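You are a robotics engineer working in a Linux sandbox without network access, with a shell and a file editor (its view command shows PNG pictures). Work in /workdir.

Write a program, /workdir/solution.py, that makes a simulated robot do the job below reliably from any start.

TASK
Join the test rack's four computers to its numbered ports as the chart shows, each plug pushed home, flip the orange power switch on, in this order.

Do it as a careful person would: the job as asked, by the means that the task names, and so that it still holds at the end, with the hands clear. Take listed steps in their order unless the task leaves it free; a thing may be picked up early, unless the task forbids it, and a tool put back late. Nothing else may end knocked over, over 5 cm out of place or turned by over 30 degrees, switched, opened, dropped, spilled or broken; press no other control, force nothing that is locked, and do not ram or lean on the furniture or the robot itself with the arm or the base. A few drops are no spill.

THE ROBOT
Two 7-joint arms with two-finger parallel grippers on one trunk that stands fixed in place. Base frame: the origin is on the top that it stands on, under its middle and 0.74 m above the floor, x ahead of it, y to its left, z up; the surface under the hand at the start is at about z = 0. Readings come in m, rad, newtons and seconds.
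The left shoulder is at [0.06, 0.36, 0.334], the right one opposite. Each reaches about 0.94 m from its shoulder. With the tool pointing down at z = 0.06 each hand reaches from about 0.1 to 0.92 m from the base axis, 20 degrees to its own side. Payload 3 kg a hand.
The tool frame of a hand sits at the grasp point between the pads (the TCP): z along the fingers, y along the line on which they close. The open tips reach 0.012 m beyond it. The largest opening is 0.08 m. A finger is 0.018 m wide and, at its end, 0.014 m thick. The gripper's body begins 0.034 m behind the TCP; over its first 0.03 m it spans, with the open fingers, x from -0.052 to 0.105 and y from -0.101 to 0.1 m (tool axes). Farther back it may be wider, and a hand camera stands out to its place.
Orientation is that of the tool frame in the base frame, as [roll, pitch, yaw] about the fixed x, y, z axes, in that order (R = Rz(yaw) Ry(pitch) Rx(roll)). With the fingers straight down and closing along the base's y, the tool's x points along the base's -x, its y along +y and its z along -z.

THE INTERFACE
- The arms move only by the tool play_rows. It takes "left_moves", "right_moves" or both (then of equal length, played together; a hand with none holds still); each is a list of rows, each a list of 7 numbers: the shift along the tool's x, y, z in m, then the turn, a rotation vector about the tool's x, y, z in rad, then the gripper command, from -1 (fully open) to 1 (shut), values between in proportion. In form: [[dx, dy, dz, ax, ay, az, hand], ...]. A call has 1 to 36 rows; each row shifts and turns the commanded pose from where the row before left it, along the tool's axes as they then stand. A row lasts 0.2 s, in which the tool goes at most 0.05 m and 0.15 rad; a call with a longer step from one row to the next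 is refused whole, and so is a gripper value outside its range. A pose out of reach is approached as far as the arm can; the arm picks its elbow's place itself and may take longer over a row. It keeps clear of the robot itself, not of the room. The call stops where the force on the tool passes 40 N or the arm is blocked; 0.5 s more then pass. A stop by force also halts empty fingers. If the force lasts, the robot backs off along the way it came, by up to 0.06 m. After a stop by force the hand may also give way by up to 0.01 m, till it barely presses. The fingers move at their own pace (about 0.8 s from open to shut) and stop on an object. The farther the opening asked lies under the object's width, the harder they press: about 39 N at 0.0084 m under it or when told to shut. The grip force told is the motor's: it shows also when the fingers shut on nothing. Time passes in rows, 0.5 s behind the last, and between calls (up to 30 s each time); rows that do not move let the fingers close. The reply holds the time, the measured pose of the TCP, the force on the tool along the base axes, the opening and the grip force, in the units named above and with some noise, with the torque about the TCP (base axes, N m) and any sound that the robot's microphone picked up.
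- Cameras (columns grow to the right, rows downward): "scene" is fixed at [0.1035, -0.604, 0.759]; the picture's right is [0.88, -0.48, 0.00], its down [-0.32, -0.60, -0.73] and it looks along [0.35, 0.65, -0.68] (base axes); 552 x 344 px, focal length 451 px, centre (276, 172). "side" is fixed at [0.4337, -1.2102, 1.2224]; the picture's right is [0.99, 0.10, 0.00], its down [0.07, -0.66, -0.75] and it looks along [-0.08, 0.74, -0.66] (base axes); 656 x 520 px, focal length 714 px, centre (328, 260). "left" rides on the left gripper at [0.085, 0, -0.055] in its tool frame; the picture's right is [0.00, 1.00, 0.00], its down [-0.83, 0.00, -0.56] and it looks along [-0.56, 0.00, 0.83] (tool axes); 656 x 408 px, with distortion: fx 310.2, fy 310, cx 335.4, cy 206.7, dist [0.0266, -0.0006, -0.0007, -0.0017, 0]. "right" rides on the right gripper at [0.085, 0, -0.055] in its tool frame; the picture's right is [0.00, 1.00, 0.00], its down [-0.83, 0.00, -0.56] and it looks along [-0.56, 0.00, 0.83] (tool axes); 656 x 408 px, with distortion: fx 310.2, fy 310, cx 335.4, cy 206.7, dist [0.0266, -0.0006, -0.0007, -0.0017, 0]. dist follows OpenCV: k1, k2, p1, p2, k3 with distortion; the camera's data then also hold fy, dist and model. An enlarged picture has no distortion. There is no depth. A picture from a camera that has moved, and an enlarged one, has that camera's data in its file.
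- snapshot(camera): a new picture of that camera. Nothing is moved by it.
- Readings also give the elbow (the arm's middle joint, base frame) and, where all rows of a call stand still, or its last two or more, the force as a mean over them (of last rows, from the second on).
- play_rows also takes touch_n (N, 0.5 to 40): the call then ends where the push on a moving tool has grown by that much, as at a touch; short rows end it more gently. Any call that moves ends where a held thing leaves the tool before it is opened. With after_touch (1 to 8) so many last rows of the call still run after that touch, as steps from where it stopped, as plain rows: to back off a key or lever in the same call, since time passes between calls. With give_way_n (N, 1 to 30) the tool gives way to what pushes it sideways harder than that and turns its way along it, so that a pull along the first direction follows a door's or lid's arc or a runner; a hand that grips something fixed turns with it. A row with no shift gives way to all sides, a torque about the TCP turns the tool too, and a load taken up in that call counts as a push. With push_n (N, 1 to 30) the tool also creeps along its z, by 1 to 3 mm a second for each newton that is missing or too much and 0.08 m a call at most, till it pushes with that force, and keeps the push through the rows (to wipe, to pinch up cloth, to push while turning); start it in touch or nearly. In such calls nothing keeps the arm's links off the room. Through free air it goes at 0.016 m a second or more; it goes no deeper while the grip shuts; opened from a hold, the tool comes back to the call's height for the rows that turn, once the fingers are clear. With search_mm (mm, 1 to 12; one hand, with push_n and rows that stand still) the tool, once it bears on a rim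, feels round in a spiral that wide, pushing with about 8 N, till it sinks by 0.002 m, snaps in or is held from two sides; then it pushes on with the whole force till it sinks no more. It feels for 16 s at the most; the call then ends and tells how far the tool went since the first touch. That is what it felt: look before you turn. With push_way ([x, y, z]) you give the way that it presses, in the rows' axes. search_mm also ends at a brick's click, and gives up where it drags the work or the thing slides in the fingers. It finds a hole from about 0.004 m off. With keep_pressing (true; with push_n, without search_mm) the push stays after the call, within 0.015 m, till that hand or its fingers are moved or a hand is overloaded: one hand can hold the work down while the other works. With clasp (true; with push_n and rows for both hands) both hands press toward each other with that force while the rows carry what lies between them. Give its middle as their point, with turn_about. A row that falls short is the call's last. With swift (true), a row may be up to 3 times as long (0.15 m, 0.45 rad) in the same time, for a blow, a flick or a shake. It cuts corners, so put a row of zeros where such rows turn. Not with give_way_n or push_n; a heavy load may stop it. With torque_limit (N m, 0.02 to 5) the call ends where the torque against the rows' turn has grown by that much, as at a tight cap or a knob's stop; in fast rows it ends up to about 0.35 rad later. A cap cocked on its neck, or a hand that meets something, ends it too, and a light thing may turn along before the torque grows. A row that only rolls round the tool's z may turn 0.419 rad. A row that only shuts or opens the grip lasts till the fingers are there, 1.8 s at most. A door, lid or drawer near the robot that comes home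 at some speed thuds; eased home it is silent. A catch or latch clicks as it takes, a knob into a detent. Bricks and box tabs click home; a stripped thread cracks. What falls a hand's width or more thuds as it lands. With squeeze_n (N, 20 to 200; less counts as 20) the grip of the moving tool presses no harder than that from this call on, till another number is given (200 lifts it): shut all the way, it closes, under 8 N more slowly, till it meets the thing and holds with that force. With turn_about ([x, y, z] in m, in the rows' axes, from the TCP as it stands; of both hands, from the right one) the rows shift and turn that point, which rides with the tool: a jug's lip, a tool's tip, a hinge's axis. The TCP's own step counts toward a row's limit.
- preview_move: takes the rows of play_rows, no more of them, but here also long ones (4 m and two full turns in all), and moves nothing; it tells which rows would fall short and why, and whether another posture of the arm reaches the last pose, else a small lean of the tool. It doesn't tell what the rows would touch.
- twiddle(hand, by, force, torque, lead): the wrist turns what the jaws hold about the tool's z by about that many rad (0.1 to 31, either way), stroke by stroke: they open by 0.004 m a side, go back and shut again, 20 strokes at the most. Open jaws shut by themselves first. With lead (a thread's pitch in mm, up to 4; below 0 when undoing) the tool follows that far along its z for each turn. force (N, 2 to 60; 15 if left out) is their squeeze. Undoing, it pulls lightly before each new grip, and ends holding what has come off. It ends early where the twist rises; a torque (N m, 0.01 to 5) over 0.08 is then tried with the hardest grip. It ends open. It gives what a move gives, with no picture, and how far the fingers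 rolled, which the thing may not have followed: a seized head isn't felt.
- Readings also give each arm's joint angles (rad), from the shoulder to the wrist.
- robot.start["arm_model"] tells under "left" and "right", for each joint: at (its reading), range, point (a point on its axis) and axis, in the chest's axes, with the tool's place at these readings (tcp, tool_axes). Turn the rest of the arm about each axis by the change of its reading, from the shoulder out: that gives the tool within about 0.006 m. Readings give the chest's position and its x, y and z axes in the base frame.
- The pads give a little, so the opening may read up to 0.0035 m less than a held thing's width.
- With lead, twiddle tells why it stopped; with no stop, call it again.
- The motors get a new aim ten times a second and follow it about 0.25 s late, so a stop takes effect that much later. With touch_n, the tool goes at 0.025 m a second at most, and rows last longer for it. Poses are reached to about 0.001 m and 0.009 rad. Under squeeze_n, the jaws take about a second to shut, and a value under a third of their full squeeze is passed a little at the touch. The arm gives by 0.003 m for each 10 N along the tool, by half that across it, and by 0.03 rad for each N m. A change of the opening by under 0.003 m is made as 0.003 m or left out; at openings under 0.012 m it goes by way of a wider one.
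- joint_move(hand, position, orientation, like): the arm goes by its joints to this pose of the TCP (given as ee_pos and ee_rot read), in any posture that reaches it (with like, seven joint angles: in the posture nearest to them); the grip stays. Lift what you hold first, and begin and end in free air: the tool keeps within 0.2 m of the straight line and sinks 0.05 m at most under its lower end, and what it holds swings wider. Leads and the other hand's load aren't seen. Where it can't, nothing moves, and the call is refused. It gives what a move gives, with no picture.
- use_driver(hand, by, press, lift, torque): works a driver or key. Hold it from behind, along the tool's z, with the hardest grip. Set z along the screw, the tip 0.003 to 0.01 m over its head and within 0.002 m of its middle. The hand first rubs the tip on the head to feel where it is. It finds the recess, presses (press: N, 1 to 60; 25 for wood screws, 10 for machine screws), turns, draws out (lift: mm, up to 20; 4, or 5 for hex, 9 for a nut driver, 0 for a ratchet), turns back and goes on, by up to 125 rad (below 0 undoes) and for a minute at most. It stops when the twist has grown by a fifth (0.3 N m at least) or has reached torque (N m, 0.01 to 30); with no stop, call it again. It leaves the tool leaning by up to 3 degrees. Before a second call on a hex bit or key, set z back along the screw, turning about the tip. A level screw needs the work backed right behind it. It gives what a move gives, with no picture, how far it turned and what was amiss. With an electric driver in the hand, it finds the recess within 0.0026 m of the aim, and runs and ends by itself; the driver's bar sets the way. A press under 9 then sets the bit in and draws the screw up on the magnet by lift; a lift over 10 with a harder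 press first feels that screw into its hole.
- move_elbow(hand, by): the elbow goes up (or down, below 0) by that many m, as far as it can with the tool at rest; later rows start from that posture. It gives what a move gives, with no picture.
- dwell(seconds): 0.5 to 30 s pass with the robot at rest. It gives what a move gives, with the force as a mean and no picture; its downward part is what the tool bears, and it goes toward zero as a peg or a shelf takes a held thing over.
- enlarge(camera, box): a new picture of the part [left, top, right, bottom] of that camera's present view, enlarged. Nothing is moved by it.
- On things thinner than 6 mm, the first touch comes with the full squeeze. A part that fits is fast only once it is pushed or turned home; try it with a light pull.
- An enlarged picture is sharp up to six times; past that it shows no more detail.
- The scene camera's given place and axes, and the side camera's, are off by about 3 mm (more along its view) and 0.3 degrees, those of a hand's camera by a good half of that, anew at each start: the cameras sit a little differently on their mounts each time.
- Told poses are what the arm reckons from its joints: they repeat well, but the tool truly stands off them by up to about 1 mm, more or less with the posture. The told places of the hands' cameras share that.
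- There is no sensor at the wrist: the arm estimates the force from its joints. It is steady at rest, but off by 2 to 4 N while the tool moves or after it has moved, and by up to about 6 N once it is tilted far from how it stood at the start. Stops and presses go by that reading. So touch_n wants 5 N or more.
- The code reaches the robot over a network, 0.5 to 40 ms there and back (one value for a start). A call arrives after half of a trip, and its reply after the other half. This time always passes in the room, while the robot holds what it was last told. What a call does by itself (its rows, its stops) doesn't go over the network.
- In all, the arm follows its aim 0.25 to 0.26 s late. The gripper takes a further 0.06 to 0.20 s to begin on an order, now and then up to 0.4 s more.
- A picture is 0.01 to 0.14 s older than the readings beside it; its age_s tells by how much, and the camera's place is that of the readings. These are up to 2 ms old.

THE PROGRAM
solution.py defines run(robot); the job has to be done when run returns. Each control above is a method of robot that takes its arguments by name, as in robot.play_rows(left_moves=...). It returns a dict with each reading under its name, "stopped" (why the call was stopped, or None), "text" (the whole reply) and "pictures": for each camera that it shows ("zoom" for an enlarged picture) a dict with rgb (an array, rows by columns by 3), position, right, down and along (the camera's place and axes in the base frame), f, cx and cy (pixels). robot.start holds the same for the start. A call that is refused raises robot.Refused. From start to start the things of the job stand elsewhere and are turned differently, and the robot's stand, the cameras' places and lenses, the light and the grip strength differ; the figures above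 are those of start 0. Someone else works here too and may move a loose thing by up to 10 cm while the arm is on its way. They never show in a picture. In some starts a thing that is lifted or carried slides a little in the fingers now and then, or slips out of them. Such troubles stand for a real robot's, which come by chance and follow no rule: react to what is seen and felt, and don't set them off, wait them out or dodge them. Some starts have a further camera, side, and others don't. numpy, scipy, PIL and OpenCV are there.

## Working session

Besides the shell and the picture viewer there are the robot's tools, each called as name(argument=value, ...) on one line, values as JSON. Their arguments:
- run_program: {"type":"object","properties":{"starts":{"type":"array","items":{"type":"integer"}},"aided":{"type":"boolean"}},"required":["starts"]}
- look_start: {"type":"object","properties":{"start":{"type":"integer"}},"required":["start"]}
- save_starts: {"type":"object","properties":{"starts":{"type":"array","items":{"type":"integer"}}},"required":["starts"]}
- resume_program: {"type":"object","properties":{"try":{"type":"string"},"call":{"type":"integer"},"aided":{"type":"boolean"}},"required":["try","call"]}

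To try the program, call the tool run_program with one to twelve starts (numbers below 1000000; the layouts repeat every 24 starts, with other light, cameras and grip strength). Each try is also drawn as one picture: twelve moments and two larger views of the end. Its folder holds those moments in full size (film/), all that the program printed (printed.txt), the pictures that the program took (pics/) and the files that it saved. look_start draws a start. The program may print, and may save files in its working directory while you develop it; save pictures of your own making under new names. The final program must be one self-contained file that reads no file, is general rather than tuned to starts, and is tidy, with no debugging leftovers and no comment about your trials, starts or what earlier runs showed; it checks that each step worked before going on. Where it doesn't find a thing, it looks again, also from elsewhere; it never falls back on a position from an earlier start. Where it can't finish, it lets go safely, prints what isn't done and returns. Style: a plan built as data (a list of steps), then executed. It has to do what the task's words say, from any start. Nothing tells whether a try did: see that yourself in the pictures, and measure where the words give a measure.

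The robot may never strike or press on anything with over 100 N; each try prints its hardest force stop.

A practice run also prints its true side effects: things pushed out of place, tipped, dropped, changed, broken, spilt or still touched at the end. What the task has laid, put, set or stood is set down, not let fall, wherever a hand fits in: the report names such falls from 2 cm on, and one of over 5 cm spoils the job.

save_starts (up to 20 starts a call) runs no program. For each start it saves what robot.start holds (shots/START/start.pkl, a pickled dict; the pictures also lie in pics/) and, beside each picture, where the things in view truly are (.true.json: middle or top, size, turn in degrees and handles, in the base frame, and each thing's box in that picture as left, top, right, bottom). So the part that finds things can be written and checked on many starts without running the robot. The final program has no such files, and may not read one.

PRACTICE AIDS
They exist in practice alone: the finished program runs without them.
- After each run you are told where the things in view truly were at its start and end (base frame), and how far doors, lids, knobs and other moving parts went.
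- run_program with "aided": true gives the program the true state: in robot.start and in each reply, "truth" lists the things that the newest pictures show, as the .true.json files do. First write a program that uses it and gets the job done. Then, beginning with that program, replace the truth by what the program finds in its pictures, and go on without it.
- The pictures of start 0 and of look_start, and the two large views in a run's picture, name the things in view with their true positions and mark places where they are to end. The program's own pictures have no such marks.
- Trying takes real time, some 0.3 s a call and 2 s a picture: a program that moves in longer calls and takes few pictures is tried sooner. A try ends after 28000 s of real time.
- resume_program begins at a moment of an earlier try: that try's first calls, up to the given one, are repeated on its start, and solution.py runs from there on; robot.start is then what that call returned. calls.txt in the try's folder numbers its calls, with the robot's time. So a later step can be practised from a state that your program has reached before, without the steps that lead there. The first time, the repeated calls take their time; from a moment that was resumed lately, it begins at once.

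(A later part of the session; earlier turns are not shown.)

run_program(starts=[120,121,122,123,125,127,128,130,131,132,134,135], aided=true)

```text
start 120: the program ran to its end; ended at 994 s after 623 calls; force stops 0; side effects: none; picture: runs/045_start120/film.png
truly, at the start (base frame, m): red patch lead middle [0.223, 0.263, 0.003]; red plug middle [0.197, 0.14, 0.006], turned 176.0 degrees; red plug middle [0.24, 0.135, 0.006], turned 179.0 degrees; yellow patch lead middle [0.282, 0.273, 0.004]; yellow plug middle [0.336, 0.154, 0.006], turned -146.0 degrees; yellow plug middle [0.37, 0.183, 0.006], turned -151.0 degrees; green patch lead middle [0.185, -0.142, 0.003]; green plug middle [0.184, -0.014, 0.006], turned -9.0 degrees; green plug middle [0.227, -0.021, 0.006], turned -9.0 degrees; blue patch lead middle [0.27, -0.153, 0.003]; blue plug middle [0.297, -0.027, 0.006], turned -22.0 degrees; blue plug middle [0.338, -0.044, 0.006], turned -22.0 degrees; orange power switch middle [0.436, -0.021, 0.089], slid to 0.0 (shut 0.0, open 0.016); patch chart middle [0.644, -0.033, 0.187], turned -91.0 degrees; air station hood middle [0.325, -0.32, 0.032], turned -90.0 degrees
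truly, at the end (base frame, m): red patch lead middle [0.299, 0.151, 0.033]; red plug middle [0.404, 0.017, 0.048], turned -90.0 degrees; red plug middle [0.404, 0.281, 0.048], turned -90.0 degrees; yellow patch lead middle [0.304, 0.207, 0.03]; yellow plug middle [0.404, 0.145, 0.049], turned -90.0 degrees; yellow plug middle [0.404, 0.211, 0.048], turned -91.0 degrees; green patch lead middle [0.293, -0.036, 0.029]; green plug middle [0.404, 0.081, 0.048], turned -90.0 degrees; green plug middle [0.404, -0.151, 0.048], turned -90.0 degrees; blue patch lead middle [0.281, -0.051, 0.024]; blue plug middle [0.404, -0.015, 0.048], turned -90.0 degrees; blue plug middle [0.404, -0.081, 0.048], turned -90.0 degrees; orange power switch middle [0.452, -0.021, 0.089], slid to 0.016 (shut 0.0, open 0.016)
truly, parts that move: orange power switch slides from 0 (shut) to 16 (open) mm: 0 at the start, 0 to 16 on the way, 16 at the end
plug the green lead into its computer: the green plug has slipped out of the fingers
plug the blue lead into its computer: the blue plug has slipped out of the fingers
plug the blue lead into its computer: the blue plug does not sit in the fingers as it should
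plug the blue lead into its computer: the blue plug does not sit in the fingers as it should
check the plugs: a red plug was not home
END 8 seated, t=994

start 121: the program ran to its end; ended at 577 s after 356 calls; force stops 0; side effects: none; picture: runs/045_start121/film.png
truly, at the start (base frame, m): red patch lead middle [0.212, 0.261, 0.003]; red plug middle [0.23, 0.134, 0.006], turned -162.0 degrees; red plug middle [0.272, 0.148, 0.006], turned -162.0 degrees; yellow patch lead middle [0.369, 0.263, 0.003]; yellow plug middle [0.316, 0.148, 0.006], turned 161.0 degrees; yellow plug middle [0.358, 0.134, 0.006], turned 161.0 degrees; green patch lead middle [0.237, -0.203, 0.003]; green plug middle [0.196, -0.084, 0.006], turned 11.0 degrees; green plug middle [0.239, -0.073, 0.006], turned 10.0 degrees; blue patch lead middle [0.332, -0.18, 0.003]; blue plug middle [0.33, -0.057, 0.006], turned -24.0 degrees; blue plug middle [0.371, -0.074, 0.006], turned -24.0 degrees; orange power switch middle [0.436, -0.021, 0.089], slid to 0.0 (shut 0.0, open 0.016); patch chart middle [0.641, 0.123, 0.187], turned -90.0 degrees
truly, at the end (base frame, m): red patch lead middle [0.299, 0.149, 0.031]; red plug middle [0.404, 0.017, 0.048], turned -90.0 degrees; red plug middle [0.405, 0.281, 0.048], turned -90.0 degrees; yellow patch lead middle [0.281, 0.172, 0.024]; yellow plug middle [0.404, 0.145, 0.048], turned -90.0 degrees; yellow plug middle [0.404, 0.211, 0.048], turned -90.0 degrees; green patch lead middle [0.294, -0.035, 0.027]; green plug middle [0.404, 0.081, 0.049], turned -90.0 degrees; green plug middle [0.404, -0.151, 0.048], turned -90.0 degrees; blue patch lead middle [0.295, -0.079, 0.024]; blue plug middle [0.404, -0.015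, 0.049], turned -89.0 degrees; blue plug middle [0.404, -0.081, 0.048], turned -90.0 degrees; orange power switch middle [0.452, -0.021, 0.089], slid to 0.016 (shut 0.0, open 0.016)
truly, parts that move: orange power switch slides from 0 (shut) to 16 (open) mm: 0 at the start, 0 to 16 on the way, 16 at the end
plug the blue lead into its computer: the blue plug has slipped out of the fingers
plug the blue lead into its port: the blue plug has slipped out of the fingers
check the plugs: a red plug was not home
END 8 seated, t=577

start 122: the program ran to its end; ended at 516 s after 333 calls; force stops 0; side effects: none; picture: runs/045_start122/film.png
truly, at the start (base frame, m): red patch lead middle [0.279, 0.269, 0.003]; red plug middle [0.199, 0.169, 0.006], turned 151.0 degrees; red plug middle [0.237, 0.148, 0.006], turned 151.0 degrees; yellow patch lead middle [0.367, 0.256, 0.003]; yellow plug middle [0.307, 0.147, 0.006], turned 154.0 degrees; yellow plug middle [0.346, 0.128, 0.006], turned 154.0 degrees; green patch lead middle [0.214, -0.166, 0.003]; green plug middle [0.19, -0.04, 0.006], turned 1.0 degrees; green plug middle [0.234, -0.04, 0.006], turned 1.0 degrees; blue patch lead middle [0.361, -0.064, 0.003]; blue plug middle [0.337, 0.062, 0.006], turned 1.0 degrees; blue plug middle [0.381, 0.063, 0.006], turned 1.0 degrees; orange power switch middle [0.436, -0.021, 0.089], slid to 0.0 (shut 0.0, open 0.016); patch chart middle [0.619, 0.062, 0.187], turned -90.0 degrees
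truly, at the end (base frame, m): red patch lead middle [0.299, 0.149, 0.031]; red plug middle [0.404, 0.017, 0.049], turned -90.0 degrees; red plug middle [0.404, 0.281, 0.048], turned -90.0 degrees; yellow patch lead middle [0.283, 0.168, 0.023]; yellow plug middle [0.404, 0.145, 0.048], turned -90.0 degrees; yellow plug middle [0.404, 0.211, 0.048], turned -90.0 degrees; green patch lead middle [0.293, -0.035, 0.029]; green plug middle [0.404, 0.081, 0.048], turned -90.0 degrees; green plug middle [0.404, -0.151, 0.048], turned -90.0 degrees; blue patch lead middle [0.281, -0.05, 0.025]; blue plug middle [0.404, -0.015, 0.049], turned -89.0 degrees; blue plug middle [0.404, -0.081, 0.048], turned -90.0 degrees; orange power switch middle [0.452, -0.021, 0.089], slid to 0.016 (shut 0.0, open 0.016)
truly, parts that move: orange power switch slides from 0 (shut) to 16 (open) mm: 0 at the start, 0 to 16 on the way, 16 at the end
plug the red lead into its port: the red plug has slipped out of the fingers
plug the red lead into its port: the red plug has slipped out of the fingers
END 8 seated, t=516

start 123: the program ran to its end; ended at 573 s after 357 calls; force stops 0; side effects: none; picture: runs/045_start123/film.png
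truly, at the start (base frame, m): red patch lead middle [0.233, 0.209, 0.003]; red plug middle [0.168, 0.098, 0.006], turned 159.0 degrees; red plug middle [0.21, 0.083, 0.006], turned 159.0 degrees; yellow patch lead middle [0.384, 0.301, 0.003]; yellow plug middle [0.317, 0.194, 0.006], turned 154.0 degrees; yellow plug middle [0.356, 0.175, 0.006], turned 154.0 degrees; green patch lead middle [0.295, -0.202, 0.008]; green plug middle [0.279, -0.087, 0.006], turned -2.0 degrees; green plug middle [0.322, -0.089, 0.006], turned -3.0 degrees; blue patch lead middle [0.281, -0.075, 0.003]; blue plug middle [0.282, 0.054, 0.006], turned -10.0 degrees; blue plug middle [0.325, 0.046, 0.006], turned -10.0 degrees; orange power switch middle [0.436, -0.021, 0.089], slid to 0.0 (shut 0.0, open 0.016); patch chart middle [0.618, -0.032, 0.187], turned -91.0 degrees
truly, at the end (base frame, m): red patch lead middle [0.298, 0.15, 0.029]; red plug middle [0.403, 0.017, 0.048], turned -90.0 degrees; red plug middle [0.405, 0.281, 0.048], turned -90.0 degrees; yellow patch lead middle [0.282, 0.18, 0.024]; yellow plug middle [0.404, 0.145, 0.048], turned -90.0 degrees; yellow plug middle [0.404, 0.211, 0.048], turned -90.0 degrees; green patch lead middle [0.297, -0.041, 0.023]; green plug middle [0.404, 0.081, 0.048], turned -90.0 degrees; green plug middle [0.405, -0.151, 0.048], turned -90.0 degrees; blue patch lead middle [0.277, -0.081, 0.013]; blue plug middle [0.393, -0.043, 0.006], turned -91.0 degrees; blue plug middle [0.404, -0.081, 0.048], turned -90.0 degrees; orange power switch middle [0.436, -0.021, 0.089], slid to 0.0 (shut 0.0, open 0.016)
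truly, parts that move: orange power switch slides from 0 (shut) to 16 (open) mm: 0 at the start, 0 to 0 on the way, 0 at the end
plug the blue lead into its computer: the blue plug has slipped out of the fingers
plug the blue lead into its port: the blue plug has slipped out of the fingers
plug the blue lead into its port: the hand cannot take a blue plug
plug the blue lead into its port: the hand cannot take a blue plug
plug the blue lead into its port: the hand cannot take a blue plug
plug the blue lead into its port: the hand cannot take a blue plug
plug the blue lead into its port: the hand cannot take a blue plug
plug the green lead into its port: the arm finds no way to that pose
plug the blue lead into its port: the hand cannot take a blue plug
plug the blue lead into its port: the hand cannot take a blue plug
plug the blue lead into its port: something is in the fingers' way
plug the blue lead into its port: the hand cannot take a blue plug
plug the blue lead into its port: the hand cannot take a blue plug
plug the blue lead into its port: the hand cannot take a blue plug
Not done: plug the blue lead into its port; plug the green lead into its port; plug the red lead into its port; check the plugs; switch on
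END 7 seated, t=573

start 125: the program ran to its end; ended at 459 s after 303 calls; force stops 0; side effects: none; picture: runs/045_start125/film.png
truly, at the start (base frame, m): red patch lead middle [0.274, 0.275, 0.003]; red plug middle [0.219, 0.16, 0.006], turned 164.0 degrees; red plug middle [0.261, 0.148, 0.006], turned 164.0 degrees; yellow patch lead middle [0.368, 0.335, 0.003]; yellow plug middle [0.308, 0.224, 0.006], turned 158.0 degrees; yellow plug middle [0.349, 0.208, 0.006], turned 158.0 degrees; green patch lead middle [0.216, -0.076, 0.003]; green plug middle [0.177, 0.046, 0.006], turned 8.0 degrees; green plug middle [0.22, 0.052, 0.006], turned 8.0 degrees; blue patch lead middle [0.317, -0.001, 0.003]; blue plug middle [0.309, 0.127, 0.006], turned -6.0 degrees; blue plug middle [0.353, 0.123, 0.006], turned -6.0 degrees; orange power switch middle [0.436, 0.029, 0.089], slid to 0.0 (shut 0.0, open 0.016); patch chart middle [0.635, 0.086, 0.187], turned -94.0 degrees
truly, at the end (base frame, m): red patch lead middle [0.3, 0.199, 0.026]; red plug middle [0.404, 0.067, 0.048], turned -90.0 degrees; red plug middle [0.404, 0.331, 0.048], turned -90.0 degrees; yellow patch lead middle [0.282, 0.219, 0.025]; yellow plug middle [0.404, 0.195, 0.049], turned -90.0 degrees; yellow plug middle [0.404, 0.261, 0.048], turned -90.0 degrees; green patch lead middle [0.293, 0.014, 0.029]; green plug middle [0.404, 0.131, 0.048], turned -90.0 degrees; green plug middle [0.404, -0.101, 0.048], turned -90.0 degrees; blue patch lead middle [0.281, -0.001, 0.024]; blue plug middle [0.404, 0.035, 0.048], turned -90.0 degrees; blue plug middle [0.404, -0.031, 0.048], turned -90.0 degrees; orange power switch middle [0.452, 0.029, 0.089],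 slid to 0.016 (shut 0.0, open 0.016)
truly, parts that move: orange power switch slides from 0 (shut) to 16 (open) mm: 0 at the start, 0 to 16 on the way, 16 at the end
plug the green lead into its computer: the green plug has slipped out of the fingers
plug the blue lead into its port: the blue plug has slipped out of the fingers
END 8 seated, t=459

start 127: the program ran to its end; ended at 674 s after 426 calls; force stops 0; side effects: none; picture: runs/045_start127/film.png
truly, at the start (base frame, m): red patch lead middle [0.292, 0.329, 0.003]; red plug middle [0.248, 0.209, 0.006], turned 170.0 degrees; red plug middle [0.291, 0.201, 0.006], turned 170.0 degrees; yellow patch lead middle [0.32, 0.221, 0.003]; yellow plug middle [0.27, 0.105, 0.006], turned 166.0 degrees; yellow plug middle [0.313, 0.094, 0.006], turned 166.0 degrees; green patch lead middle [0.265, -0.089, 0.003]; green plug middle [0.222, 0.031, 0.006], turned 10.0 degrees; green plug middle [0.265, 0.039, 0.006], turned 10.0 degrees; blue patch lead middle [0.319, -0.171, 0.004]; blue plug middle [0.292, -0.048, 0.006], turned 3.0 degrees; blue plug middle [0.336, -0.046, 0.006], turned 2.0 degrees; orange power switch middle [0.436, -0.021, 0.089], slid to 0.0 (shut 0.0, open 0.016); patch chart middle [0.639, 0.106, 0.187], turned -90.0 degrees; air station hood middle [0.325, -0.32, 0.032], turned -90.0 degrees; scrap tray middle [0.44, -0.412, 0.011], turned -90.0 degrees
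truly, at the end (base frame, m): red patch lead middle [0.3, 0.149, 0.028]; red plug middle [0.404, 0.017, 0.048], turned -90.0 degrees; red plug middle [0.404, 0.281, 0.048], turned -90.0 degrees; yellow patch lead middle [0.283, 0.183, 0.024]; yellow plug middle [0.404, 0.145, 0.048], turned -90.0 degrees; yellow plug middle [0.404, 0.211, 0.048], turned -90.0 degrees; green patch lead middle [0.294, -0.033, 0.026]; green plug middle [0.404, 0.081, 0.048], turned -90.0 degrees; green plug middle [0.404, -0.151, 0.048], turned -90.0 degrees; blue patch lead middle [0.291, -0.037, 0.024]; blue plug middle [0.404, -0.015, 0.048], turned -89.0 degrees; blue plug middle [0.404, -0.081, 0.048], turned -90.0 degrees; orange power switch middle [0.452, -0.021, 0.089], slid to 0.016 (shut 0.0, open 0.016)
truly, parts that move: orange power switch slides from 0 (shut) to 16 (open) mm: 0 at the start, 0 to 16 on the way, 16 at the end
plug the green lead into its computer: the green plug has slipped out of the fingers
plug the red lead into its computer: the red plug has slipped out of the fingers
END 8 seated, t=674

start 128: the program ran to its end; ended at 549 s after 344 calls; force stops 0; side effects: none; picture: runs/045_start128/film.png
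truly, at the start (base frame, m): red patch lead middle [0.255, 0.36, 0.003]; red plug middle [0.241, 0.233, 0.006], turned -177.0 degrees; red plug middle [0.285, 0.235, 0.006], turned -177.0 degrees; yellow patch lead middle [0.367, 0.363, 0.003]; yellow plug middle [0.329, 0.24, 0.006], turned 173.0 degrees; yellow plug middle [0.373, 0.235, 0.006], turned 173.0 degrees; green patch lead middle [0.24, -0.043, 0.003]; green plug middle [0.176, 0.068, 0.006], turned 20.0 degrees; green plug middle [0.217, 0.083, 0.006], turned 20.0 degrees; blue patch lead middle [0.381, 0.039, 0.003]; blue plug middle [0.335, 0.153, 0.006], turned 23.0 degrees; blue plug middle [0.375, 0.17, 0.006], turned 23.0 degrees; orange power switch middle [0.436, 0.029, 0.089], slid to 0.0 (shut 0.0, open 0.016); patch chart middle [0.651, 0.055, 0.187], turned -89.0 degrees
truly, at the end (base frame, m): red patch lead middle [0.3, 0.199, 0.027]; red plug middle [0.404, 0.067, 0.048], turned -90.0 degrees; red plug middle [0.404, 0.331, 0.048], turned -90.0 degrees; yellow patch lead middle [0.281, 0.226, 0.025]; yellow plug middle [0.404, 0.195, 0.048], turned -90.0 degrees; yellow plug middle [0.404, 0.261, 0.048], turned -90.0 degrees; green patch lead middle [0.293, 0.015, 0.028]; green plug middle [0.404, 0.131, 0.048], turned -90.0 degrees; green plug middle [0.404, -0.101, 0.048], turned -91.0 degrees; blue patch lead middle [0.283, 0.017, 0.024]; blue plug middle [0.404, 0.035, 0.048], turned -90.0 degrees; blue plug middle [0.404, -0.031, 0.048], turned -90.0 degrees; orange power switch middle [0.452, 0.029, 0.089], slid to 0.016 (shut 0.0, open 0.016)
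truly, parts that move: orange power switch slides from 0 (shut) to 16 (open) mm: 0 at the start, 0 to 16 on the way, 16 at the end
plug the green lead into its computer: the green plug has slipped out of the fingers
plug the green lead into its port: the green plug has slipped out of the fingers
END 8 seated, t=549

start 130: the program ran to its end; ended at 686 s after 428 calls; force stops 0; side effects: none; picture: runs/045_start130/film.png
truly, at the start (base frame, m): red patch lead middle [0.289, 0.209, 0.003]; red plug middle [0.22, 0.1, 0.006], turned 158.0 degrees; red plug middle [0.261, 0.084, 0.006], turned 157.0 degrees; yellow patch lead middle [0.375, 0.224, 0.003]; yellow plug middle [0.333, 0.107, 0.006], turned 164.0 degrees; yellow plug middle [0.375, 0.095, 0.006], turned 164.0 degrees; green patch lead middle [0.159, -0.148, 0.003]; green plug middle [0.2, -0.027, 0.006], turned -29.0 degrees; green plug middle [0.239, -0.048, 0.006], turned -29.0 degrees; blue patch lead middle [0.329, -0.187, 0.003]; blue plug middle [0.309, -0.074, 0.006], turned -3.0 degrees; blue plug middle [0.353, -0.076, 0.006], turned -3.0 degrees; orange power switch middle [0.436, -0.021, 0.089], slid to 0.0 (shut 0.0, open 0.016); patch chart middle [0.625, 0.008, 0.187], turned -91.0 degrees; air station hood middle [0.325, -0.32, 0.032], turned -90.0 degrees; air station base middle [0.325, -0.32, 0.024], turned -90.0 degrees
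truly, at the end (base frame, m): red patch lead middle [0.299, 0.15, 0.03]; red plug middle [0.404, 0.017, 0.048], turned -90.0 degrees; red plug middle [0.404, 0.281, 0.048], turned -90.0 degrees; yellow patch lead middle [0.283, 0.168, 0.023]; yellow plug middle [0.404, 0.145, 0.048], turned -90.0 degrees; yellow plug middle [0.404, 0.211, 0.048], turned -90.0 degrees; green patch lead middle [0.294, -0.035, 0.026]; green plug middle [0.404, 0.081, 0.048], turned -90.0 degrees; green plug middle [0.404, -0.151, 0.048], turned -90.0 degrees; blue patch lead middle [0.297, -0.06, 0.023]; blue plug middle [0.404, -0.015, 0.048], turned -89.0 degrees; blue plug middle [0.404, -0.081, 0.048], turned -90.0 degrees; orange power switch middle [0.452, -0.021, 0.089], slid to 0.016 (shut 0.0, open 0.016)
truly, parts that move: orange power switch slides from 0 (shut) to 16 (open) mm: 0 at the start, 0 to 16 on the way, 16 at the end
plug the green lead into its computer: the green plug has slipped out of the fingers
make room: the blue plug does not lie as it was seen
plug the green lead into its computer: the green plug has slipped out of the fingers
END 8 seated, t=686

start 131: the program ran to its end; ended at 1044 s after 611 calls; force stops 0; side effects: none; picture: runs/045_start131/film.png
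truly, at the start (base frame, m): red patch lead middle [0.298, 0.287, 0.004]; red plug middle [0.219, 0.19, 0.006], turned 156.0 degrees; red plug middle [0.26, 0.162, 0.006], turned 156.0 degrees; yellow patch lead middle [0.327, 0.285, 0.004]; yellow plug middle [0.318, 0.158, 0.006], turned -173.0 degrees; yellow plug middle [0.361, 0.16, 0.006], turned -175.0 degrees; green patch lead middle [0.277, -0.029, 0.004]; green plug middle [0.194, 0.07, 0.006], turned 30.0 degrees; green plug middle [0.233, 0.09, 0.006], turned 29.0 degrees; blue patch lead middle [0.31, -0.084, 0.003]; blue plug middle [0.334, 0.05, 0.006], turned -20.0 degrees; blue plug middle [0.378, 0.017, 0.006], turned -16.0 degrees; orange power switch middle [0.436, -0.021, 0.089], slid to 0.0 (shut 0.0, open 0.016); patch chart middle [0.642, 0.023, 0.187], turned -92.0 degrees
truly, at the end (base frame, m): red patch lead middle [0.305, 0.149, 0.03]; red plug middle [0.404, 0.017, 0.049], turned -90.0 degrees; red plug middle [0.404, 0.281, 0.048], turned -89.0 degrees; yellow patch lead middle [0.304, 0.183, 0.025]; yellow plug middle [0.404, 0.145, 0.048], turned -90.0 degrees; yellow plug middle [0.404, 0.211, 0.048], turned -90.0 degrees; green patch lead middle [0.308, -0.039, 0.036]; green plug middle [0.404, 0.081, 0.049], turned -89.0 degrees; green plug middle [0.404, -0.151, 0.048], turned -91.0 degrees; blue patch lead middle [0.3, -0.074, 0.019]; blue plug middle [0.404, -0.015, 0.048], turned -90.0 degrees; blue plug middle [0.404, -0.08, 0.048], turned -93.0 degrees; orange power switch middle [0.452, -0.021, 0.089], slid to 0.016 (shut 0.0, open 0.016)
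truly, parts that move: orange power switch slides from 0 (shut) to 16 (open) mm: 0 at the start, 0 to 16 on the way, 16 at the end
plug the blue lead into its computer: the blue plug has slipped out of the fingers
plug the blue lead into its computer: the blue plug has slipped out of the fingers
check the plugs: a red plug was not home
END 8 seated, t=1044

start 132: the program ran to its end; ended at 1323 s after 775 calls; force stops 0; side effects: pb yellow lead a is still touched; picture: runs/045_start132/film.png
truly, at the start (base frame, m): red patch lead middle [0.261, 0.431, 0.003]; red plug middle [0.241, 0.305, 0.006], turned -179.0 degrees; red plug middle [0.285, 0.306, 0.006], turned -179.0 degrees; yellow patch lead middle [0.35, 0.335, 0.003]; yellow plug middle [0.285, 0.224, 0.006], turned 160.0 degrees; yellow plug middle [0.327, 0.209, 0.006], turned 160.0 degrees; green patch lead middle [0.178, 0.061, 0.003]; green plug middle [0.228, 0.179, 0.006], turned -33.0 degrees; green plug middle [0.265, 0.155, 0.006], turned -33.0 degrees; blue patch lead middle [0.392, -0.116, 0.003]; blue plug middle [0.32, -0.01, 0.006], turned 24.0 degrees; blue plug middle [0.36, 0.008, 0.006], turned 24.0 degrees; orange power switch middle [0.436, 0.079, 0.089], slid to 0.0 (shut 0.0, open 0.016); patch chart middle [0.636, 0.205, 0.187], turned -88.0 degrees; air station hood middle [0.325, -0.22, 0.032], turned -90.0 degrees
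truly, at the end (base frame, m): red patch lead middle [0.299, 0.244, 0.025]; red plug middle [0.404, 0.118, 0.048], turned -91.0 degrees; red plug middle [0.404, 0.381, 0.048], turned -88.0 degrees; yellow patch lead middle [0.478, -0.354, 0.333]; yellow plug middle [0.443, -0.347, 0.497], turned -169.0 degrees; yellow plug middle [0.474, -0.352, 0.121], turned -107.0 degrees; green patch lead middle [0.294, 0.064, 0.027]; green plug middle [0.404, 0.181, 0.048], turned -90.0 degrees; green plug middle [0.404, -0.05, 0.048], turned -91.0 degrees; blue patch lead middle [0.287, 0.023, 0.025]; blue plug middle [0.404, 0.085, 0.048], turned -88.0 degrees; blue plug middle [0.404, 0.019, 0.048], turned -90.0 degrees; orange power switch middle [0.436, 0.079, 0.089], slid to 0.0 (shut 0.0, open 0.016); patch chart middle [0.636, 0.205, 0.187], turned -88.0 degrees
truly, parts that move: orange power switch slides from 0 (shut) to 16 (open) mm: 0 at the start, 0 to 0 on the way, 0 at the end
plug the red lead into its computer: the red plug is not held well
plug the red lead into its computer: the red plug does not lie as it was seen
plug the green lead into its port: the green plug sits badly in the fingers
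plug the green lead into its port: the green plug has slipped out of the fingers
plug the green lead into its port: the green plug has slipped out of the fingers
check the plugs: a yellow plug has come out
check the plugs: the yellow plug is not held well
check the plugs: the hand cannot take a yellow plug
check the plugs: the hand cannot take a yellow plug
check the plugs: something is in the fingers' way
check the plugs: the yellow plug does not lie as it was seen
Not done: check the plugs; switch on
END 7 seated, t=1323

start 134: the program ran to its end; ended at 778 s after 439 calls; force stops 0; side effects: none; picture: runs/045_start134/film.png
truly, at the start (base frame, m): red patch lead middle [0.235, 0.212, 0.003]; red plug middle [0.198, 0.09, 0.006], turned 173.0 degrees; red plug middle [0.241, 0.084, 0.006], turned 173.0 degrees; yellow patch lead middle [0.371, 0.265, 0.003]; yellow plug middle [0.347, 0.139, 0.006], turned 179.0 degrees; yellow plug middle [0.391, 0.138, 0.006], turned 179.0 degrees; green patch lead middle [0.171, -0.139, 0.003]; green plug middle [0.183, -0.012, 0.006], turned -15.0 degrees; green plug middle [0.225, -0.024, 0.006], turned -16.0 degrees; blue patch lead middle [0.329, -0.135, 0.003]; blue plug middle [0.31, -0.008, 0.006], turned -1.0 degrees; blue plug middle [0.354, -0.01, 0.006], turned -2.0 degrees; orange power switch middle [0.436, -0.071, 0.089], slid to 0.0 (shut 0.0, open 0.016); patch chart middle [0.627, -0.085, 0.187], turned -97.0 degrees; air station hood middle [0.325, -0.37, 0.032], turned -90.0 degrees; scrap tray middle [0.44, -0.462, 0.011], turned -90.0 degrees
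truly, at the end (base frame, m): red patch lead middle [0.298, 0.1, 0.032]; red plug middle [0.404, -0.033, 0.048], turned -90.0 degrees; red plug middle [0.404, 0.231, 0.048], turned -90.0 degrees; yellow patch lead middle [0.281, 0.132, 0.024]; yellow plug middle [0.404, 0.095, 0.048], turned -90.0 degrees; yellow plug middle [0.404, 0.161, 0.048], turned -90.0 degrees; green patch lead middle [0.293, -0.085, 0.029]; green plug middle [0.404, 0.031, 0.048], turned -90.0 degrees; green plug middle [0.404, -0.201, 0.048], turned -90.0 degrees; blue patch lead middle [0.281, -0.102, 0.024]; blue plug middle [0.404, -0.065, 0.049], turned -90.0 degrees; blue plug middle [0.404, -0.131, 0.048], turned -90.0 degrees; orange power switch middle [0.452, -0.071, 0.089], slid to 0.016 (shut 0.0, open 0.016)
truly, parts that move: orange power switch slides from 0 (shut) to 16 (open) mm: 0 at the start, 0 to 16 on the way, 16 at the end
plug the yellow lead into its computer: the yellow plug has slipped out of the fingers
plug the red lead into its computer: the red plug has slipped out of the fingers
check the plugs: a blue plug was not home
END 8 seated, t=778

start 135: the program ran to its end; ended at 588 s after 353 calls; force stops 0; side effects: none; picture: runs/045_start135/film.png
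truly, at the start (base frame, m): red patch lead middle [0.226, 0.166, 0.003]; red plug middle [0.184, 0.041, 0.006], turned 168.0 degrees; red plug middle [0.228, 0.041, 0.006], turned 171.0 degrees; yellow patch lead middle [0.305, 0.279, 0.003]; yellow plug middle [0.331, 0.162, 0.006], turned -154.0 degrees; yellow plug middle [0.375, 0.164, 0.006], turned -151.0 degrees; green patch lead middle [0.219, -0.236, 0.003]; green plug middle [0.24, -0.11, 0.006], turned -19.0 degrees; green plug middle [0.281, -0.124, 0.006], turned -19.0 degrees; blue patch lead middle [0.375, -0.144, 0.003]; blue plug middle [0.323, -0.031, 0.006], turned 23.0 degrees; blue plug middle [0.363, -0.014, 0.006], turned 23.0 degrees; orange power switch middle [0.436, -0.071, 0.089], slid to 0.0 (shut 0.0, open 0.016); patch chart middle [0.601, 0.106, 0.187], turned -88.0 degrees; air station hood middle [0.325, -0.37, 0.032], turned -90.0 degrees; scrap tray middle [0.44, -0.462, 0.011], turned -90.0 degrees
truly, at the end (base frame, m): red patch lead middle [0.298, 0.099, 0.031]; red plug middle [0.404, -0.033, 0.048], turned -90.0 degrees; red plug middle [0.405, 0.231, 0.048], turned -90.0 degrees; yellow patch lead middle [0.281, 0.13, 0.024]; yellow plug middle [0.405, 0.095, 0.048], turned -90.0 degrees; yellow plug middle [0.404, 0.161, 0.048], turned -90.0 degrees; green patch lead middle [0.293, -0.085, 0.029]; green plug middle [0.404, 0.031, 0.049], turned -90.0 degrees; green plug middle [0.404, -0.201, 0.048], turned -90.0 degrees; blue patch lead middle [0.282, -0.088, 0.024]; blue plug middle [0.404, -0.065, 0.049], turned -89.0 degrees; blue plug middle [0.404, -0.131, 0.048], turned -90.0 degrees; orange power switch middle [0.452, -0.071, 0.089], slid to 0.016 (shut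 0.0, open 0.016)
truly, parts that move: orange power switch slides from 0 (shut) to 16 (open) mm: 0 at the start, 0 to 16 on the way, 16 at the end
plug the green lead into its computer: the green plug has slipped out of the fingers
plug the red lead into its port: the red plug has slipped out of the fingers
END 8 seated, t=588
```

```bash
cd /workdir && grep -n -E "^(!!|> (plug_in|take|insert|push_again|draw_back|turn_over)|< (next_move|carry))|pop|REFUSED" runs/045_start132/log.txt | cut -c1-200 | head -150
```

```text
26:> plug_in_early red 0
31:> plug_in_early green 9
36:> take g(264,156|58|0.92) right [. .] G(sk0.0 t0.05 r0.00 a-3 o25)
50:> insert green 9 [ 0.3554 -0.0498  0.048 ] rot[ 0.     0.    -0.001]
63:< next_move M(0.07 y(285,225|-110|0.90) -> y(289,237|-110|0.90) carry)
64:> take y(285,225|-110|0.90) right [. .] G(sk0.0 t0.05 r0.00 a-3 o25)
77:< carry True
83:< next_move M(0.23 b(319,-10|114|0.94) -> b(242,-21|136|0.94) carry)
84:> take b(319,-10|114|0.94) right [. .] G(sk0.2 t0.05 r-0.12 a-3 o29)
97:< carry True
103:< next_move M(0.13 b(245,-24|147|0.97) -> b(216,-27|152|0.97) carry)
104:> take b(245,-24|147|0.97) right [. .] G(sk0.0 t0.05 r0.00 a-3 o25)
117:< carry True
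123:< next_move M(0.07 y(289,238|-110|0.93) -> y(293,250|-110|0.93) carry)
124:> take y(289,238|-110|0.93) right [. .] G(sk0.0 t0.05 r0.00 a-3 o25)
137:< carry True
143:< next_move M(0.12 b(348,50|116|0.94) -> b(299,14|137|0.94) stroke)
144:> draw_back S([366.  52.  22.]->[306.  40.  18.] top0) .
156:< next_move M(0.21 y(326,210|-110|0.94) -> y(296,184|-115|0.94) carry)
157:> take y(326,210|-110|0.94) right [. .] G(sk-0.4 t0.05 r0.12 a-3 o33)
170:< carry True
176:> plug_in yellow 1
180:> take y(297,185|-128|0.89) right [. .] G(sk0.0 t0.25 r0.00 a-3 o25 REV)
195:> insert yellow 1 [0.3584 0.3114 0.0486] rot[-0.    -0.12  -0.001]
203:> plug_in blue 8
208:< next_move M(0.32 r(285,306|-89|0.96) -> r(290,343|-86|0.96) carry)
209:> take r(285,306|-89|0.96) right [. .] G(sk-0.2 t0.05 r0.00 a9 o29)
222:< carry True
228:> take b(286,38|128|0.96) right [. .] G(sk0.0 t0.05 r0.00 a-3 o25)
241:> insert blue 8 [0.3546 0.0195 0.0479] rot[ 0.     0.    -0.001]
249:> plug_in green 9
250:> plug_in red 0
255:< next_move M(0.18 r(295,338|-92|0.94) -> r(295,350|-92|0.94) carry)
256:> take r(295,338|-92|0.94) right [. .] G(sk0.0 t0.05 r0.12 a-3 o25)
269:< carry True
275:< next_move M(0.19 r(305,328|-76|0.97) -> r(299,351|-76|0.97) carry)
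276:> take r(305,328|-76|0.97) right [. .] G(sk0.0 t0.05 r0.12 a-7 o25)
289:< carry True
295:< next_move M(0.07 y(282,234|-99|0.91) -> y(280,222|-99|0.91) carry)
296:> take y(282,234|-99|0.91) right [. .] G(sk0.0 t0.05 r0.00 a-3 o25)
309:< carry True
315:< next_move M(0.16 r(309,337|-67|0.96) -> r(293,331|-73|0.96) stroke)
316:> draw_back S([326. 346.  20.]->[306. 338.  18.] top0) .
328:< next_move M(0.20 r(291,330|-72|0.97) -> r(295,319|-72|0.97) carry)
329:> take r(291,330|-72|0.97) right [. .] G(sk-0.2 t0.05 r0.00 a-3 o29)
342:< carry True
348:< next_move M(0.15 r(293,322|-82|0.95) -> r(299,335|-80|0.95) carry)
349:> take r(293,322|-82|0.95) right [. .] G(sk0.0 t0.05 r0.12 a9 o21 REV)
362:< carry True
368:< next_move M(0.27 r(303,331|-85|0.95) -> r(300,367|-85|0.95) carry)
369:> take r(303,331|-85|0.95) right [. .] G(sk0.2 t0.05 r0.12 a-3 o29)
382:< carry True
388:> take r(327,349|-66|0.75) right [. .] G(sk0.4 t0.25 r0.12 a-3 o33 REV)
396:!! plug the red lead into its computer: the red plug is not held well
397:> plug_in red 0
398:  547 r joint 284.8 65.2 269.7 F 2 0 -1 w0.0 [-0.4, 0.1, 1.4, 2.2, 0.3, 1.2, 0.8]  heard: pop, thud
402:< next_move M(0.35 r(254,305|-120|0.90) -> r(297,288|-104|0.90) stroke)
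403:> draw_back S([260. 353.  14.]->[297. 318.  14.] top0) .
415:< next_move M(0.39 r(296,276|-109|0.90) -> r(288,231|-109|0.90) stroke)
416:> draw_back S([312. 317.  21.]->[304. 269.  18.] top0) .
428:< next_move M(0.27 r(291,233|-105|0.93) -> r(285,210|-105|0.93) carry)
429:> take r(291,233|-105|0.93) right [. .] G(sk0.0 t0.05 r0.00 a20 o21 REV)
433:!! plug the red lead into its computer: the red plug does not lie as it was seen
434:> plug_in red 0
443:< next_move M(0.24 r(268,259|-94|0.95) -> r(252,261|-100|0.95) carry)
444:> take r(268,259|-94|0.95) right [. .] G(sk0.4 t0.05 r0.00 a-3 o33 REV)
457:< carry True
459:  REFUSED r joint_move was refused: it found no way there; nothing moved [0.257 0.264 0.152] [ 1.28  0.56 -0.02  1.74  0.04  0.91 -0.33]
464:< next_move M(0.25 r(289,228|-94|0.96) -> r(275,207|-94|0.96) stroke)
465:> draw_back S([311. 264.  20.]->[295. 239.  18.] top0) .
478:< next_move M(0.21 r(274,209|-101|0.95) -> r(287,244|-98|0.95) carry)
479:> take r(274,209|-101|0.95) right [. .] G(sk0.2 t0.05 r0.00 a9 o25)
492:< carry True
498:> take r(284,244|-95|0.95) left [. .] G(sk0.0 t0.05 r-0.12 a-3 o25)
516:> insert red 0 [0.3543 0.3803 0.0481] rot[-0.    -0.02  -0.001]
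527:> plug_in yellow 2
536:< next_move M(0.16 r(248,255|-71|0.98) -> r(264,209|-71|0.98) carry)
537:> take r(248,255|-71|0.98) right [. .] G(sk0.0 t0.05 r0.00 a-3 o25)
552:< carry True
558:< next_move M(0.08 g(229,178|78|0.93) -> g(219,167|81|0.93) carry)
559:> take g(229,178|78|0.93) right [. .] G(sk0.0 t0.25 r0.00 a-3 o25)
572:< carry True
578:> take y(317,222|49|0.98) right [. .] G(sk0.0 t0.05 r0.00 a-3 o25)
593:> insert yellow 2 [0.356  0.2455 0.0483] rot[ 0.     0.    -0.001]
601:> plug_in blue 7
606:> take b(202,-17|131|0.94) right [. .] G(sk0.0 t0.05 r0.00 a-3 o25)
620:> insert blue 7 [0.3562 0.086  0.0482] rot[-0.    -0.02  -0.001]
628:> plug_in green 4
633:> take g(219,176|95|0.81) right [. .] G(sk0.0 t0.05 r0.00 a-3 o21)
647:> insert green 4 [0.3448 0.1818 0.048 ] rot[-0.    -0.04  -0.001]
648:!! plug the green lead into its port: the green plug sits badly in the fingers
656:> plug_in green 4
661:< next_move M(0.15 g(219,154|-107|0.77) -> g(202,160|-114|0.77) stroke)
662:> draw_back S([239. 152.  20.]->[217. 157.  18.] top0) .
674:< next_move None
675:> take g(192,176|105|0.79) right [. .] G(sk0.0 t0.05 r0.00 a-3 o25 REV)
684:!! INJECT drop green 0.5
690:!! plug the green lead into its port: the green plug has slipped out of the fingers
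692:> plug_in green 4
693:  958 r joint 284.8 265.5 270.0 F 1 -1 -2 w0.0 [0.6, 0.6, 0.7, 1.5, 0.0, 1.3, 1.2]  heard: pop
701:< next_move M(0.11 g(284,178|67|0.92) -> g(286,164|64|0.92) carry)
702:> take g(284,178|67|0.92) right [. .] G(sk0.2 t0.25 r0.00 a-7 o25)
715:< carry True
721:> take g(283,164|77|0.93) right [. .] G(sk0.0 t0.05 r0.00 a-3 o25)
731:!! INJECT drop green 0.0
737:!! plug the green lead into its port: the green plug has slipped out of the fingers
739:> plug_in green 4
748:< next_move M(0.07 g(284,131|61|0.94) -> g(268,139|67|0.94) stroke)
749:> draw_back S([302. 121.  20.]->[282. 130.  18.] top0) .
761:> take g(268,139|72|0.92) right [. .] G(sk0.0 t0.05 r0.00 a-3 o25 REV)
774:> insert green 4 [0.3579 0.1817 0.0485] rot[ 0.     0.01  -0.001]
782:> plug_in red 6
787:> take r(264,213|-72|0.97) right [. .] G(sk0.0 t0.05 r0.00 a-3 o25 REV)
800:> insert red 6 [0.3561 0.1166 0.0484] rot[-0.    -0.01  -0.001]
808:> plug_in yellow 1
809:> plug_in blue 8
810:> plug_in green 9
811:> plug_in red 0
812:> plug_in yellow 2
813:> plug_in blue 7
814:> plug_in green 4
815:> plug_in red 6
817:> plug_in yellow 1
818:> plug_in yellow 2
819:> plug_in blue 8
820:> plug_in blue 7
821:> plug_in green 9
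822:> plug_in green 4
823:> plug_in red 0
824:> plug_in red 6
851:!! check the plugs: a yellow plug has come out
853:> plug_in yellow 1
857:> take y(281,284|121|0.96) right [. .] G(sk0.0 t0.05 r0.00 a-3 o25 REV)
884:> turn_over y(343,232|39|0.97) [0.2898 0.1053 0.    ] 1
885:> take y(343,232|39|0.97) left [. .] G(sk-0.2 t0.25 r0.00 a-3 o29 REV)
912:< next_move M(0.22 y(358,129|100|0.73) -> y(285,97|127|0.73) stroke)
914:> draw_back S([372. 146.  22.]->[291. 130.  18.] top0) .
927:> take y(240,213|-41|0.93) right [. .] G(sk0.0 t0.05 r0.00 a-3 o25 REV)
935:!! check the plugs: the yellow plug is not held well
944:> plug_in yellow 1
953:< next_move None
954:!! check the plugs: the hand cannot take a yellow plug
956:> plug_in yellow 1
964:< next_move M(0.71 y(385,376|81|0.88) -> y(272,354|121|0.88) stroke)
965:> draw_back S([376. 317.  16.]->[273. 317.  14.] top1) .
977:< next_move None
978:!! check the plugs: the hand cannot take a yellow plug
980:> plug_in yellow 1
988:< next_move M(0.14 y(300,100|34|0.88) -> y(246,151|60|0.88) stroke)
989:> draw_back S([314.  83.  20.]->[259. 140.  18.] top0) .
```

View /workdir/runs/045_start132/film.png

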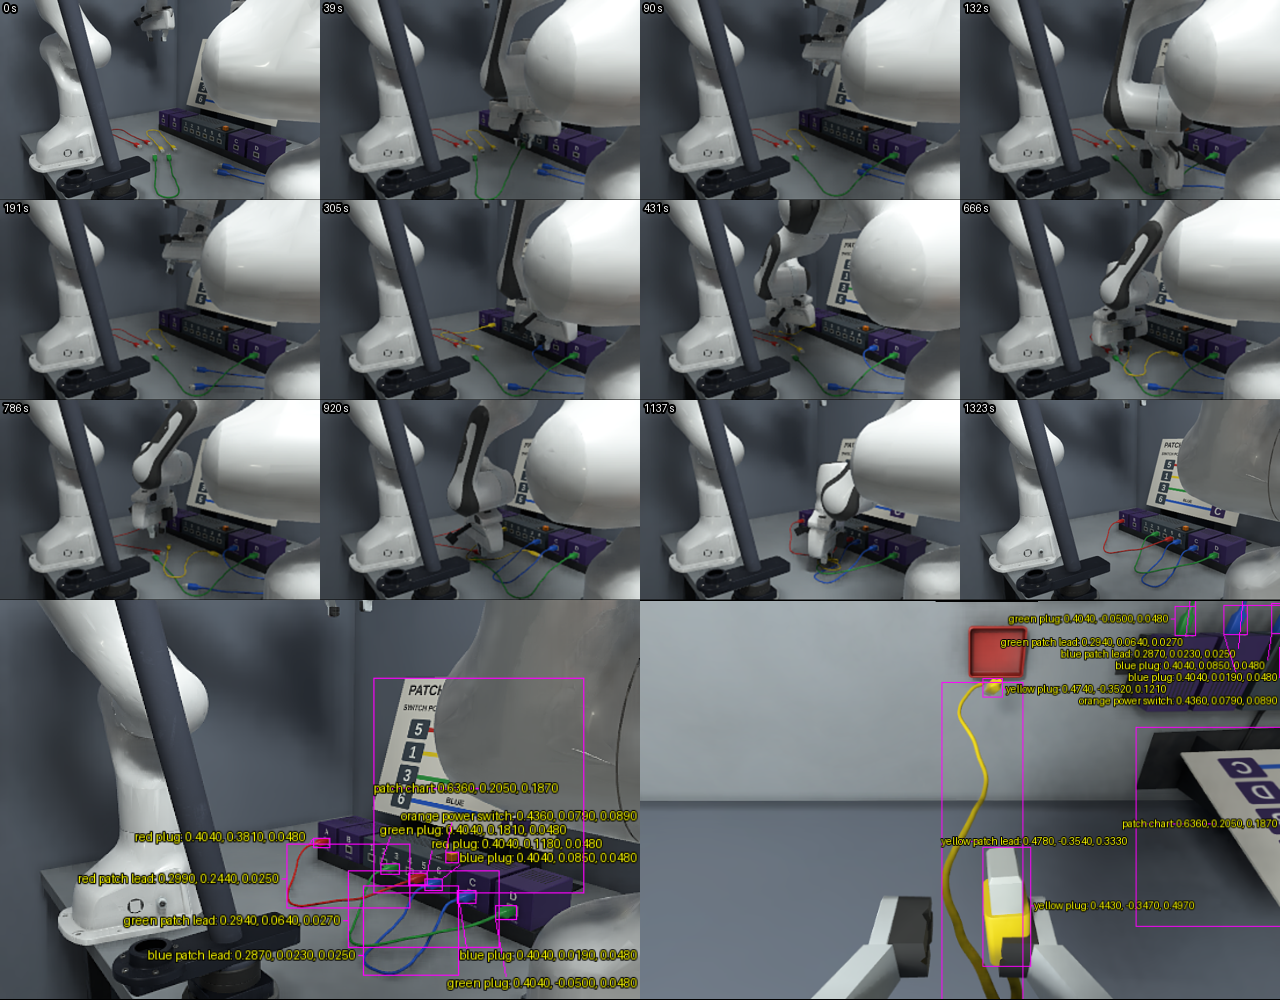

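```bash
cd /workdir && sed -n '364,402p;628,656p;684,696p' runs/045_start132/log.txt | cut -c1-300
```

```text
  495 r joint 315.5 165.3 270.2 F 2 1 -2 w36.2 [0.8, 0.3, 0.2, 1.8, 0.3, 1.3, 0.9] 
  496 r play_ 315.4 165.4 270.1 F 2 1 -2 w80.1  
  PIC v043_look_down b(404,19,48|0,89) b(202,-18,6|131,90) g(404,-51,48|0,89) g(230,178,6|78,90) r(304,331,6|-85,88) r(243,318,6|-83,90) y(404,311,48|1,91) y(280,224,6|-95,90)
< loose_plugs [r(303,331|-85|0.95) y(279,225|-95|0.90) r(242,319|-82|0.95) g(229,177|79|0.93) b(202,-18|131|0.95)]
< next_move M(0.27 r(303,331|-85|0.95) -> r(300,367|-85|0.95) carry)
> take r(303,331|-85|0.95) right [. .] G(sk0.2 t0.05 r0.12 a-3 o29)
  502 r play_ 315.4 165.4 270.1 F 2 1 -2 w28.7  
  509 r joint 301.7 334.5 74.2 F 1 -1 0 w28.7 [0.9, 1.0, 0.5, 1.4, -0.6, 0.9, -3.4] 
  PIC v044_look_again b(404,19,48|0,89) b(202,-18,6|131,90) g(404,-51,48|0,89) g(230,178,6|78,90) r(304,331,6|-85,88) r(243,318,6|-83,90) y(404,311,48|1,91) y(280,224,6|-95,90)
  511 r play_ 302.2 333.7 47.8 F 1 1 2 w28.7  
  513 r play_ 301.9 333.9 18.6 F 2 -0 2 w28.7  
  514 r play_ 301.9 333.9 18.6 F 2 -0 2 w13.1  
  515 r play_ 302.8 333.0 38.2 F 2 1 -1 w13.1  
  517 r play_ 298.4 369.8 37.3 F 2 -0 0 w13.1  
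  519 r play_ 298.3 370.3 18.7 F 3 -0 2 w13.1  TOUCH
  520 r play_ 298.3 370.5 18.8 F 2 -1 2 w19.4  
  521 r play_ 297.9 369.7 32.2 F 2 1 -1 w19.4  
  522 r play_ 298.0 369.7 32.2 F 1 1 -1 w36.4  
< carry True
  524 r play_ 298.2 370.0 74.0 F 0 1 -0 w36.4  
  530 r joint 314.7 165.5 270.2 F 1 1 -2 w36.4 [0.8, 0.3, 0.3, 1.8, 0.3, 1.2, 0.9] 
  532 r play_ 314.7 165.5 270.1 F 1 1 -2 w80.1  
  PIC v045_look_down b(404,19,48|0,89) b(202,-18,6|131,90) g(404,-51,48|0,89) g(230,178,6|78,90) r(327,349,6|-65,89) r(243,330,6|-80,90) y(404,311,48|0,91) y(267,231,7|-103,90)
< loose_plugs [r(327,349|-66|0.75) y(266,231|-108|0.88) r(243,330|-80|0.95) g(229,178|78|0.93) b(202,-18|131|0.95)]
> take r(327,349|-66|0.75) right [. .] G(sk0.4 t0.25 r0.12 a-3 o33 REV)
  534 r play_ 314.7 165.5 270.1 F 1 1 -2 w32.6  
  537 r joint 324.0 352.0 74.3 F -0 -0 -1 w32.6 [1.1, 1.0, 0.3, 1.2, -0.6, 1.1, -0.8] 
  PIC v046_look_again b(404,19,48|0,89) b(202,-18,6|131,90) g(404,-51,48|0,89) g(230,178,6|78,90) r(327,349,6|-65,89) r(243,330,6|-80,90) y(404,311,48|0,91) y(267,231,7|-103,90)
  539 r play_ 322.9 353.4 49.6 F 1 -0 1 w32.6  
  541 r play_ 323.0 353.2 20.3 F 1 -1 0 w32.6  
  542 r play_ 323.1 353.2 20.2 F 1 -1 -0 w13.1  
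  544 r play_ 323.6 353.6 78.0 F 0 0 -2 w0.0  STOP stopped in row 5 (right hand): the held thing left the tool; the commanded pose is now the measured one
!! plug the red lead into its computer: the red plug is not held well
> plug_in red 0
  547 r joint 284.8 65.2 269.7 F 2 0 -1 w0.0 [-0.4, 0.1, 1.4, 2.2, 0.3, 1.2, 0.8]  heard: pop, thud
  548 r play_ 284.8 65.0 269.9 F 1 1 -1 w80.1  
  PIC v047_look_down b(404,19,48|0,89) b(202,-18,6|131,90) g(404,-51,48|0,89) g(230,178,6|78,90) r(255,305,6|-121,90) r(237,317,6|-109,90) y(392,80,11|138,70) y(324,220,9|-129,90)
< loose_plugs [y(325,220|50|0.98) r(254,305|-120|0.90) r(237,318|-109|0.89) g(229,178|79|0.92) b(202,-18|131|0.97)]
< next_move M(0.35 r(254,305|-120|0.90) -> r(297,288|-104|0.90) stroke)
> plug_in green 4
  877 r joint 315.2 164.7 270.0 F 2 1 -2 w18.2 [1.7, 0.4, -0.8, 1.8, 0.6, 1.4, 0.7] 
  878 r play_ 315.3 164.6 269.7 F 1 0 -0 w79.6  
  PIC v071_look_down b(404,85,48|0,89) b(404,19,48|0,89) g(404,-51,48|0,89) g(220,166,6|86,90) r(404,381,48|0,90) r(264,210,6|-71,90) y(404,245,48|-180,89) y(397,83,10|135,82)
< loose_plugs [r(263,211|-71|0.84) g(219,176|95|0.81)]
> take g(219,176|95|0.81) right [. .] G(sk0.0 t0.05 r0.00 a-3 o21)
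  880 r play_ 315.3 164.6 269.6 F 1 0 -0 w20.9  
  882 r joint 267.2 168.6 201.7 F 1 -1 -0 w20.9 [1.2, 0.3, -0.0, 2.0, 0.2, 1.0, 0.2] 
  884 r joint 219.6 172.7 73.7 F 1 1 0 w20.9 [0.6, 0.6, 0.6, 2.2, -0.6, 0.5, 0.0] 
  PIC v072_look_again b(404,85,48|0,89) b(404,19,48|0,89) g(404,-51,48|0,89) g(220,166,6|86,90) r(404,381,48|0,90) r(264,210,6|-71,90) y(404,245,48|-180,89) y(397,83,10|135,82)
  886 r play_ 220.4 173.3 46.9 F 2 0 -0 w20.9  
  888 r play_ 220.5 173.1 17.3 F -0 0 2 w20.9  
  889 r play_ 220.5 173.1 17.3 F -0 1 2 w13.3  
  891 r play_ 220.3 172.7 75.2 F 1 1 -1 w13.3  
  893 r joint 353.1 180.9 74.2 F 0 -0 -1 w13.3 [0.6, 0.7, 0.5, 2.0, -0.6, 0.6, 1.5] 
  894 r play_ 353.2 181.6 59.3 F -0 1 -1 w13.3  
  895 r play_ 353.1 181.5 59.4 F -0 1 -1 w13.3  
  PIC v073_present b(404,85,48|0,89) b(404,19,48|0,89) g(404,-51,48|0,89) g(346,181,48|1,90) r(404,381,48|0,90) r(264,210,6|-71,90) y(404,245,48|-180,89) y(386,88,10|108,84)
< held_plug [[0.3448 0.1818 0.048 ] rot[-0.    -0.04  -0.001]]
> insert green 4 [0.3448 0.1818 0.048 ] rot[-0.    -0.04  -0.001]
!! plug the green lead into its port: the green plug sits badly in the fingers
  896 r play_ 353.0 181.4 73.3 F 1 2 -1 w13.3  
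  898 r joint 220.4 173.0 74.1 F 3 2 -1 w13.3 [0.7, 0.6, 0.6, 2.2, -0.6, 0.5, 0.1] 
  902 r play_ 221.0 173.4 18.8 F 1 -0 1 w13.3  TOUCH
  903 r play_ 220.5 172.7 18.4 F 0 1 1 w21.3  
  904 r play_ 220.4 172.3 32.5 F 0 -0 -2 w21.3  
  904 r play_ 220.9 172.8 32.5 F 1 0 -2 w36.4  
  906 r play_ 220.9 173.0 73.4 F 1 1 -2 w36.4  
> plug_in green 4
!! INJECT drop green 0.5
  948 r play_ 273.0 176.4 74.1 F -0 0 0 w30.3  
  949 r play_ 273.0 176.4 74.1 F -0 0 0 w0.0  
  951 r joint 353.2 181.0 74.1 F 2 0 0 w0.0 [0.6, 0.7, 0.5, 1.9, -0.6, 0.7, -1.7] 
  952 r play_ 353.0 181.2 59.0 F 1 2 2 w0.0  
  952 r play_ 352.9 181.2 59.0 F 1 2 2 w0.0  
!! plug the green lead into its port: the green plug has slipped out of the fingers
  953 r play_ 353.0 181.5 73.4 F 0 1 -1 w0.0  
> plug_in green 4
  958 r joint 284.8 265.5 270.0 F 1 -1 -2 w0.0 [0.6, 0.6, 0.7, 1.5, 0.0, 1.3, 1.2]  heard: pop
  960 r play_ 285.0 265.3 269.9 F 1 -1 -1 w80.1  
  PIC v077_look_down b(404,85,48|0,89) b(404,19,48|0,89) g(404,-51,48|0,90) g(285,179,6|66,89) r(404,381,48|0,90) r(265,211,6|-74,90) y(324,328,95|-15,30) y(295,282,43|-5,16)
< loose_plugs [g(284,178|67|0.92) r(265,211|-74|0.97)]
```

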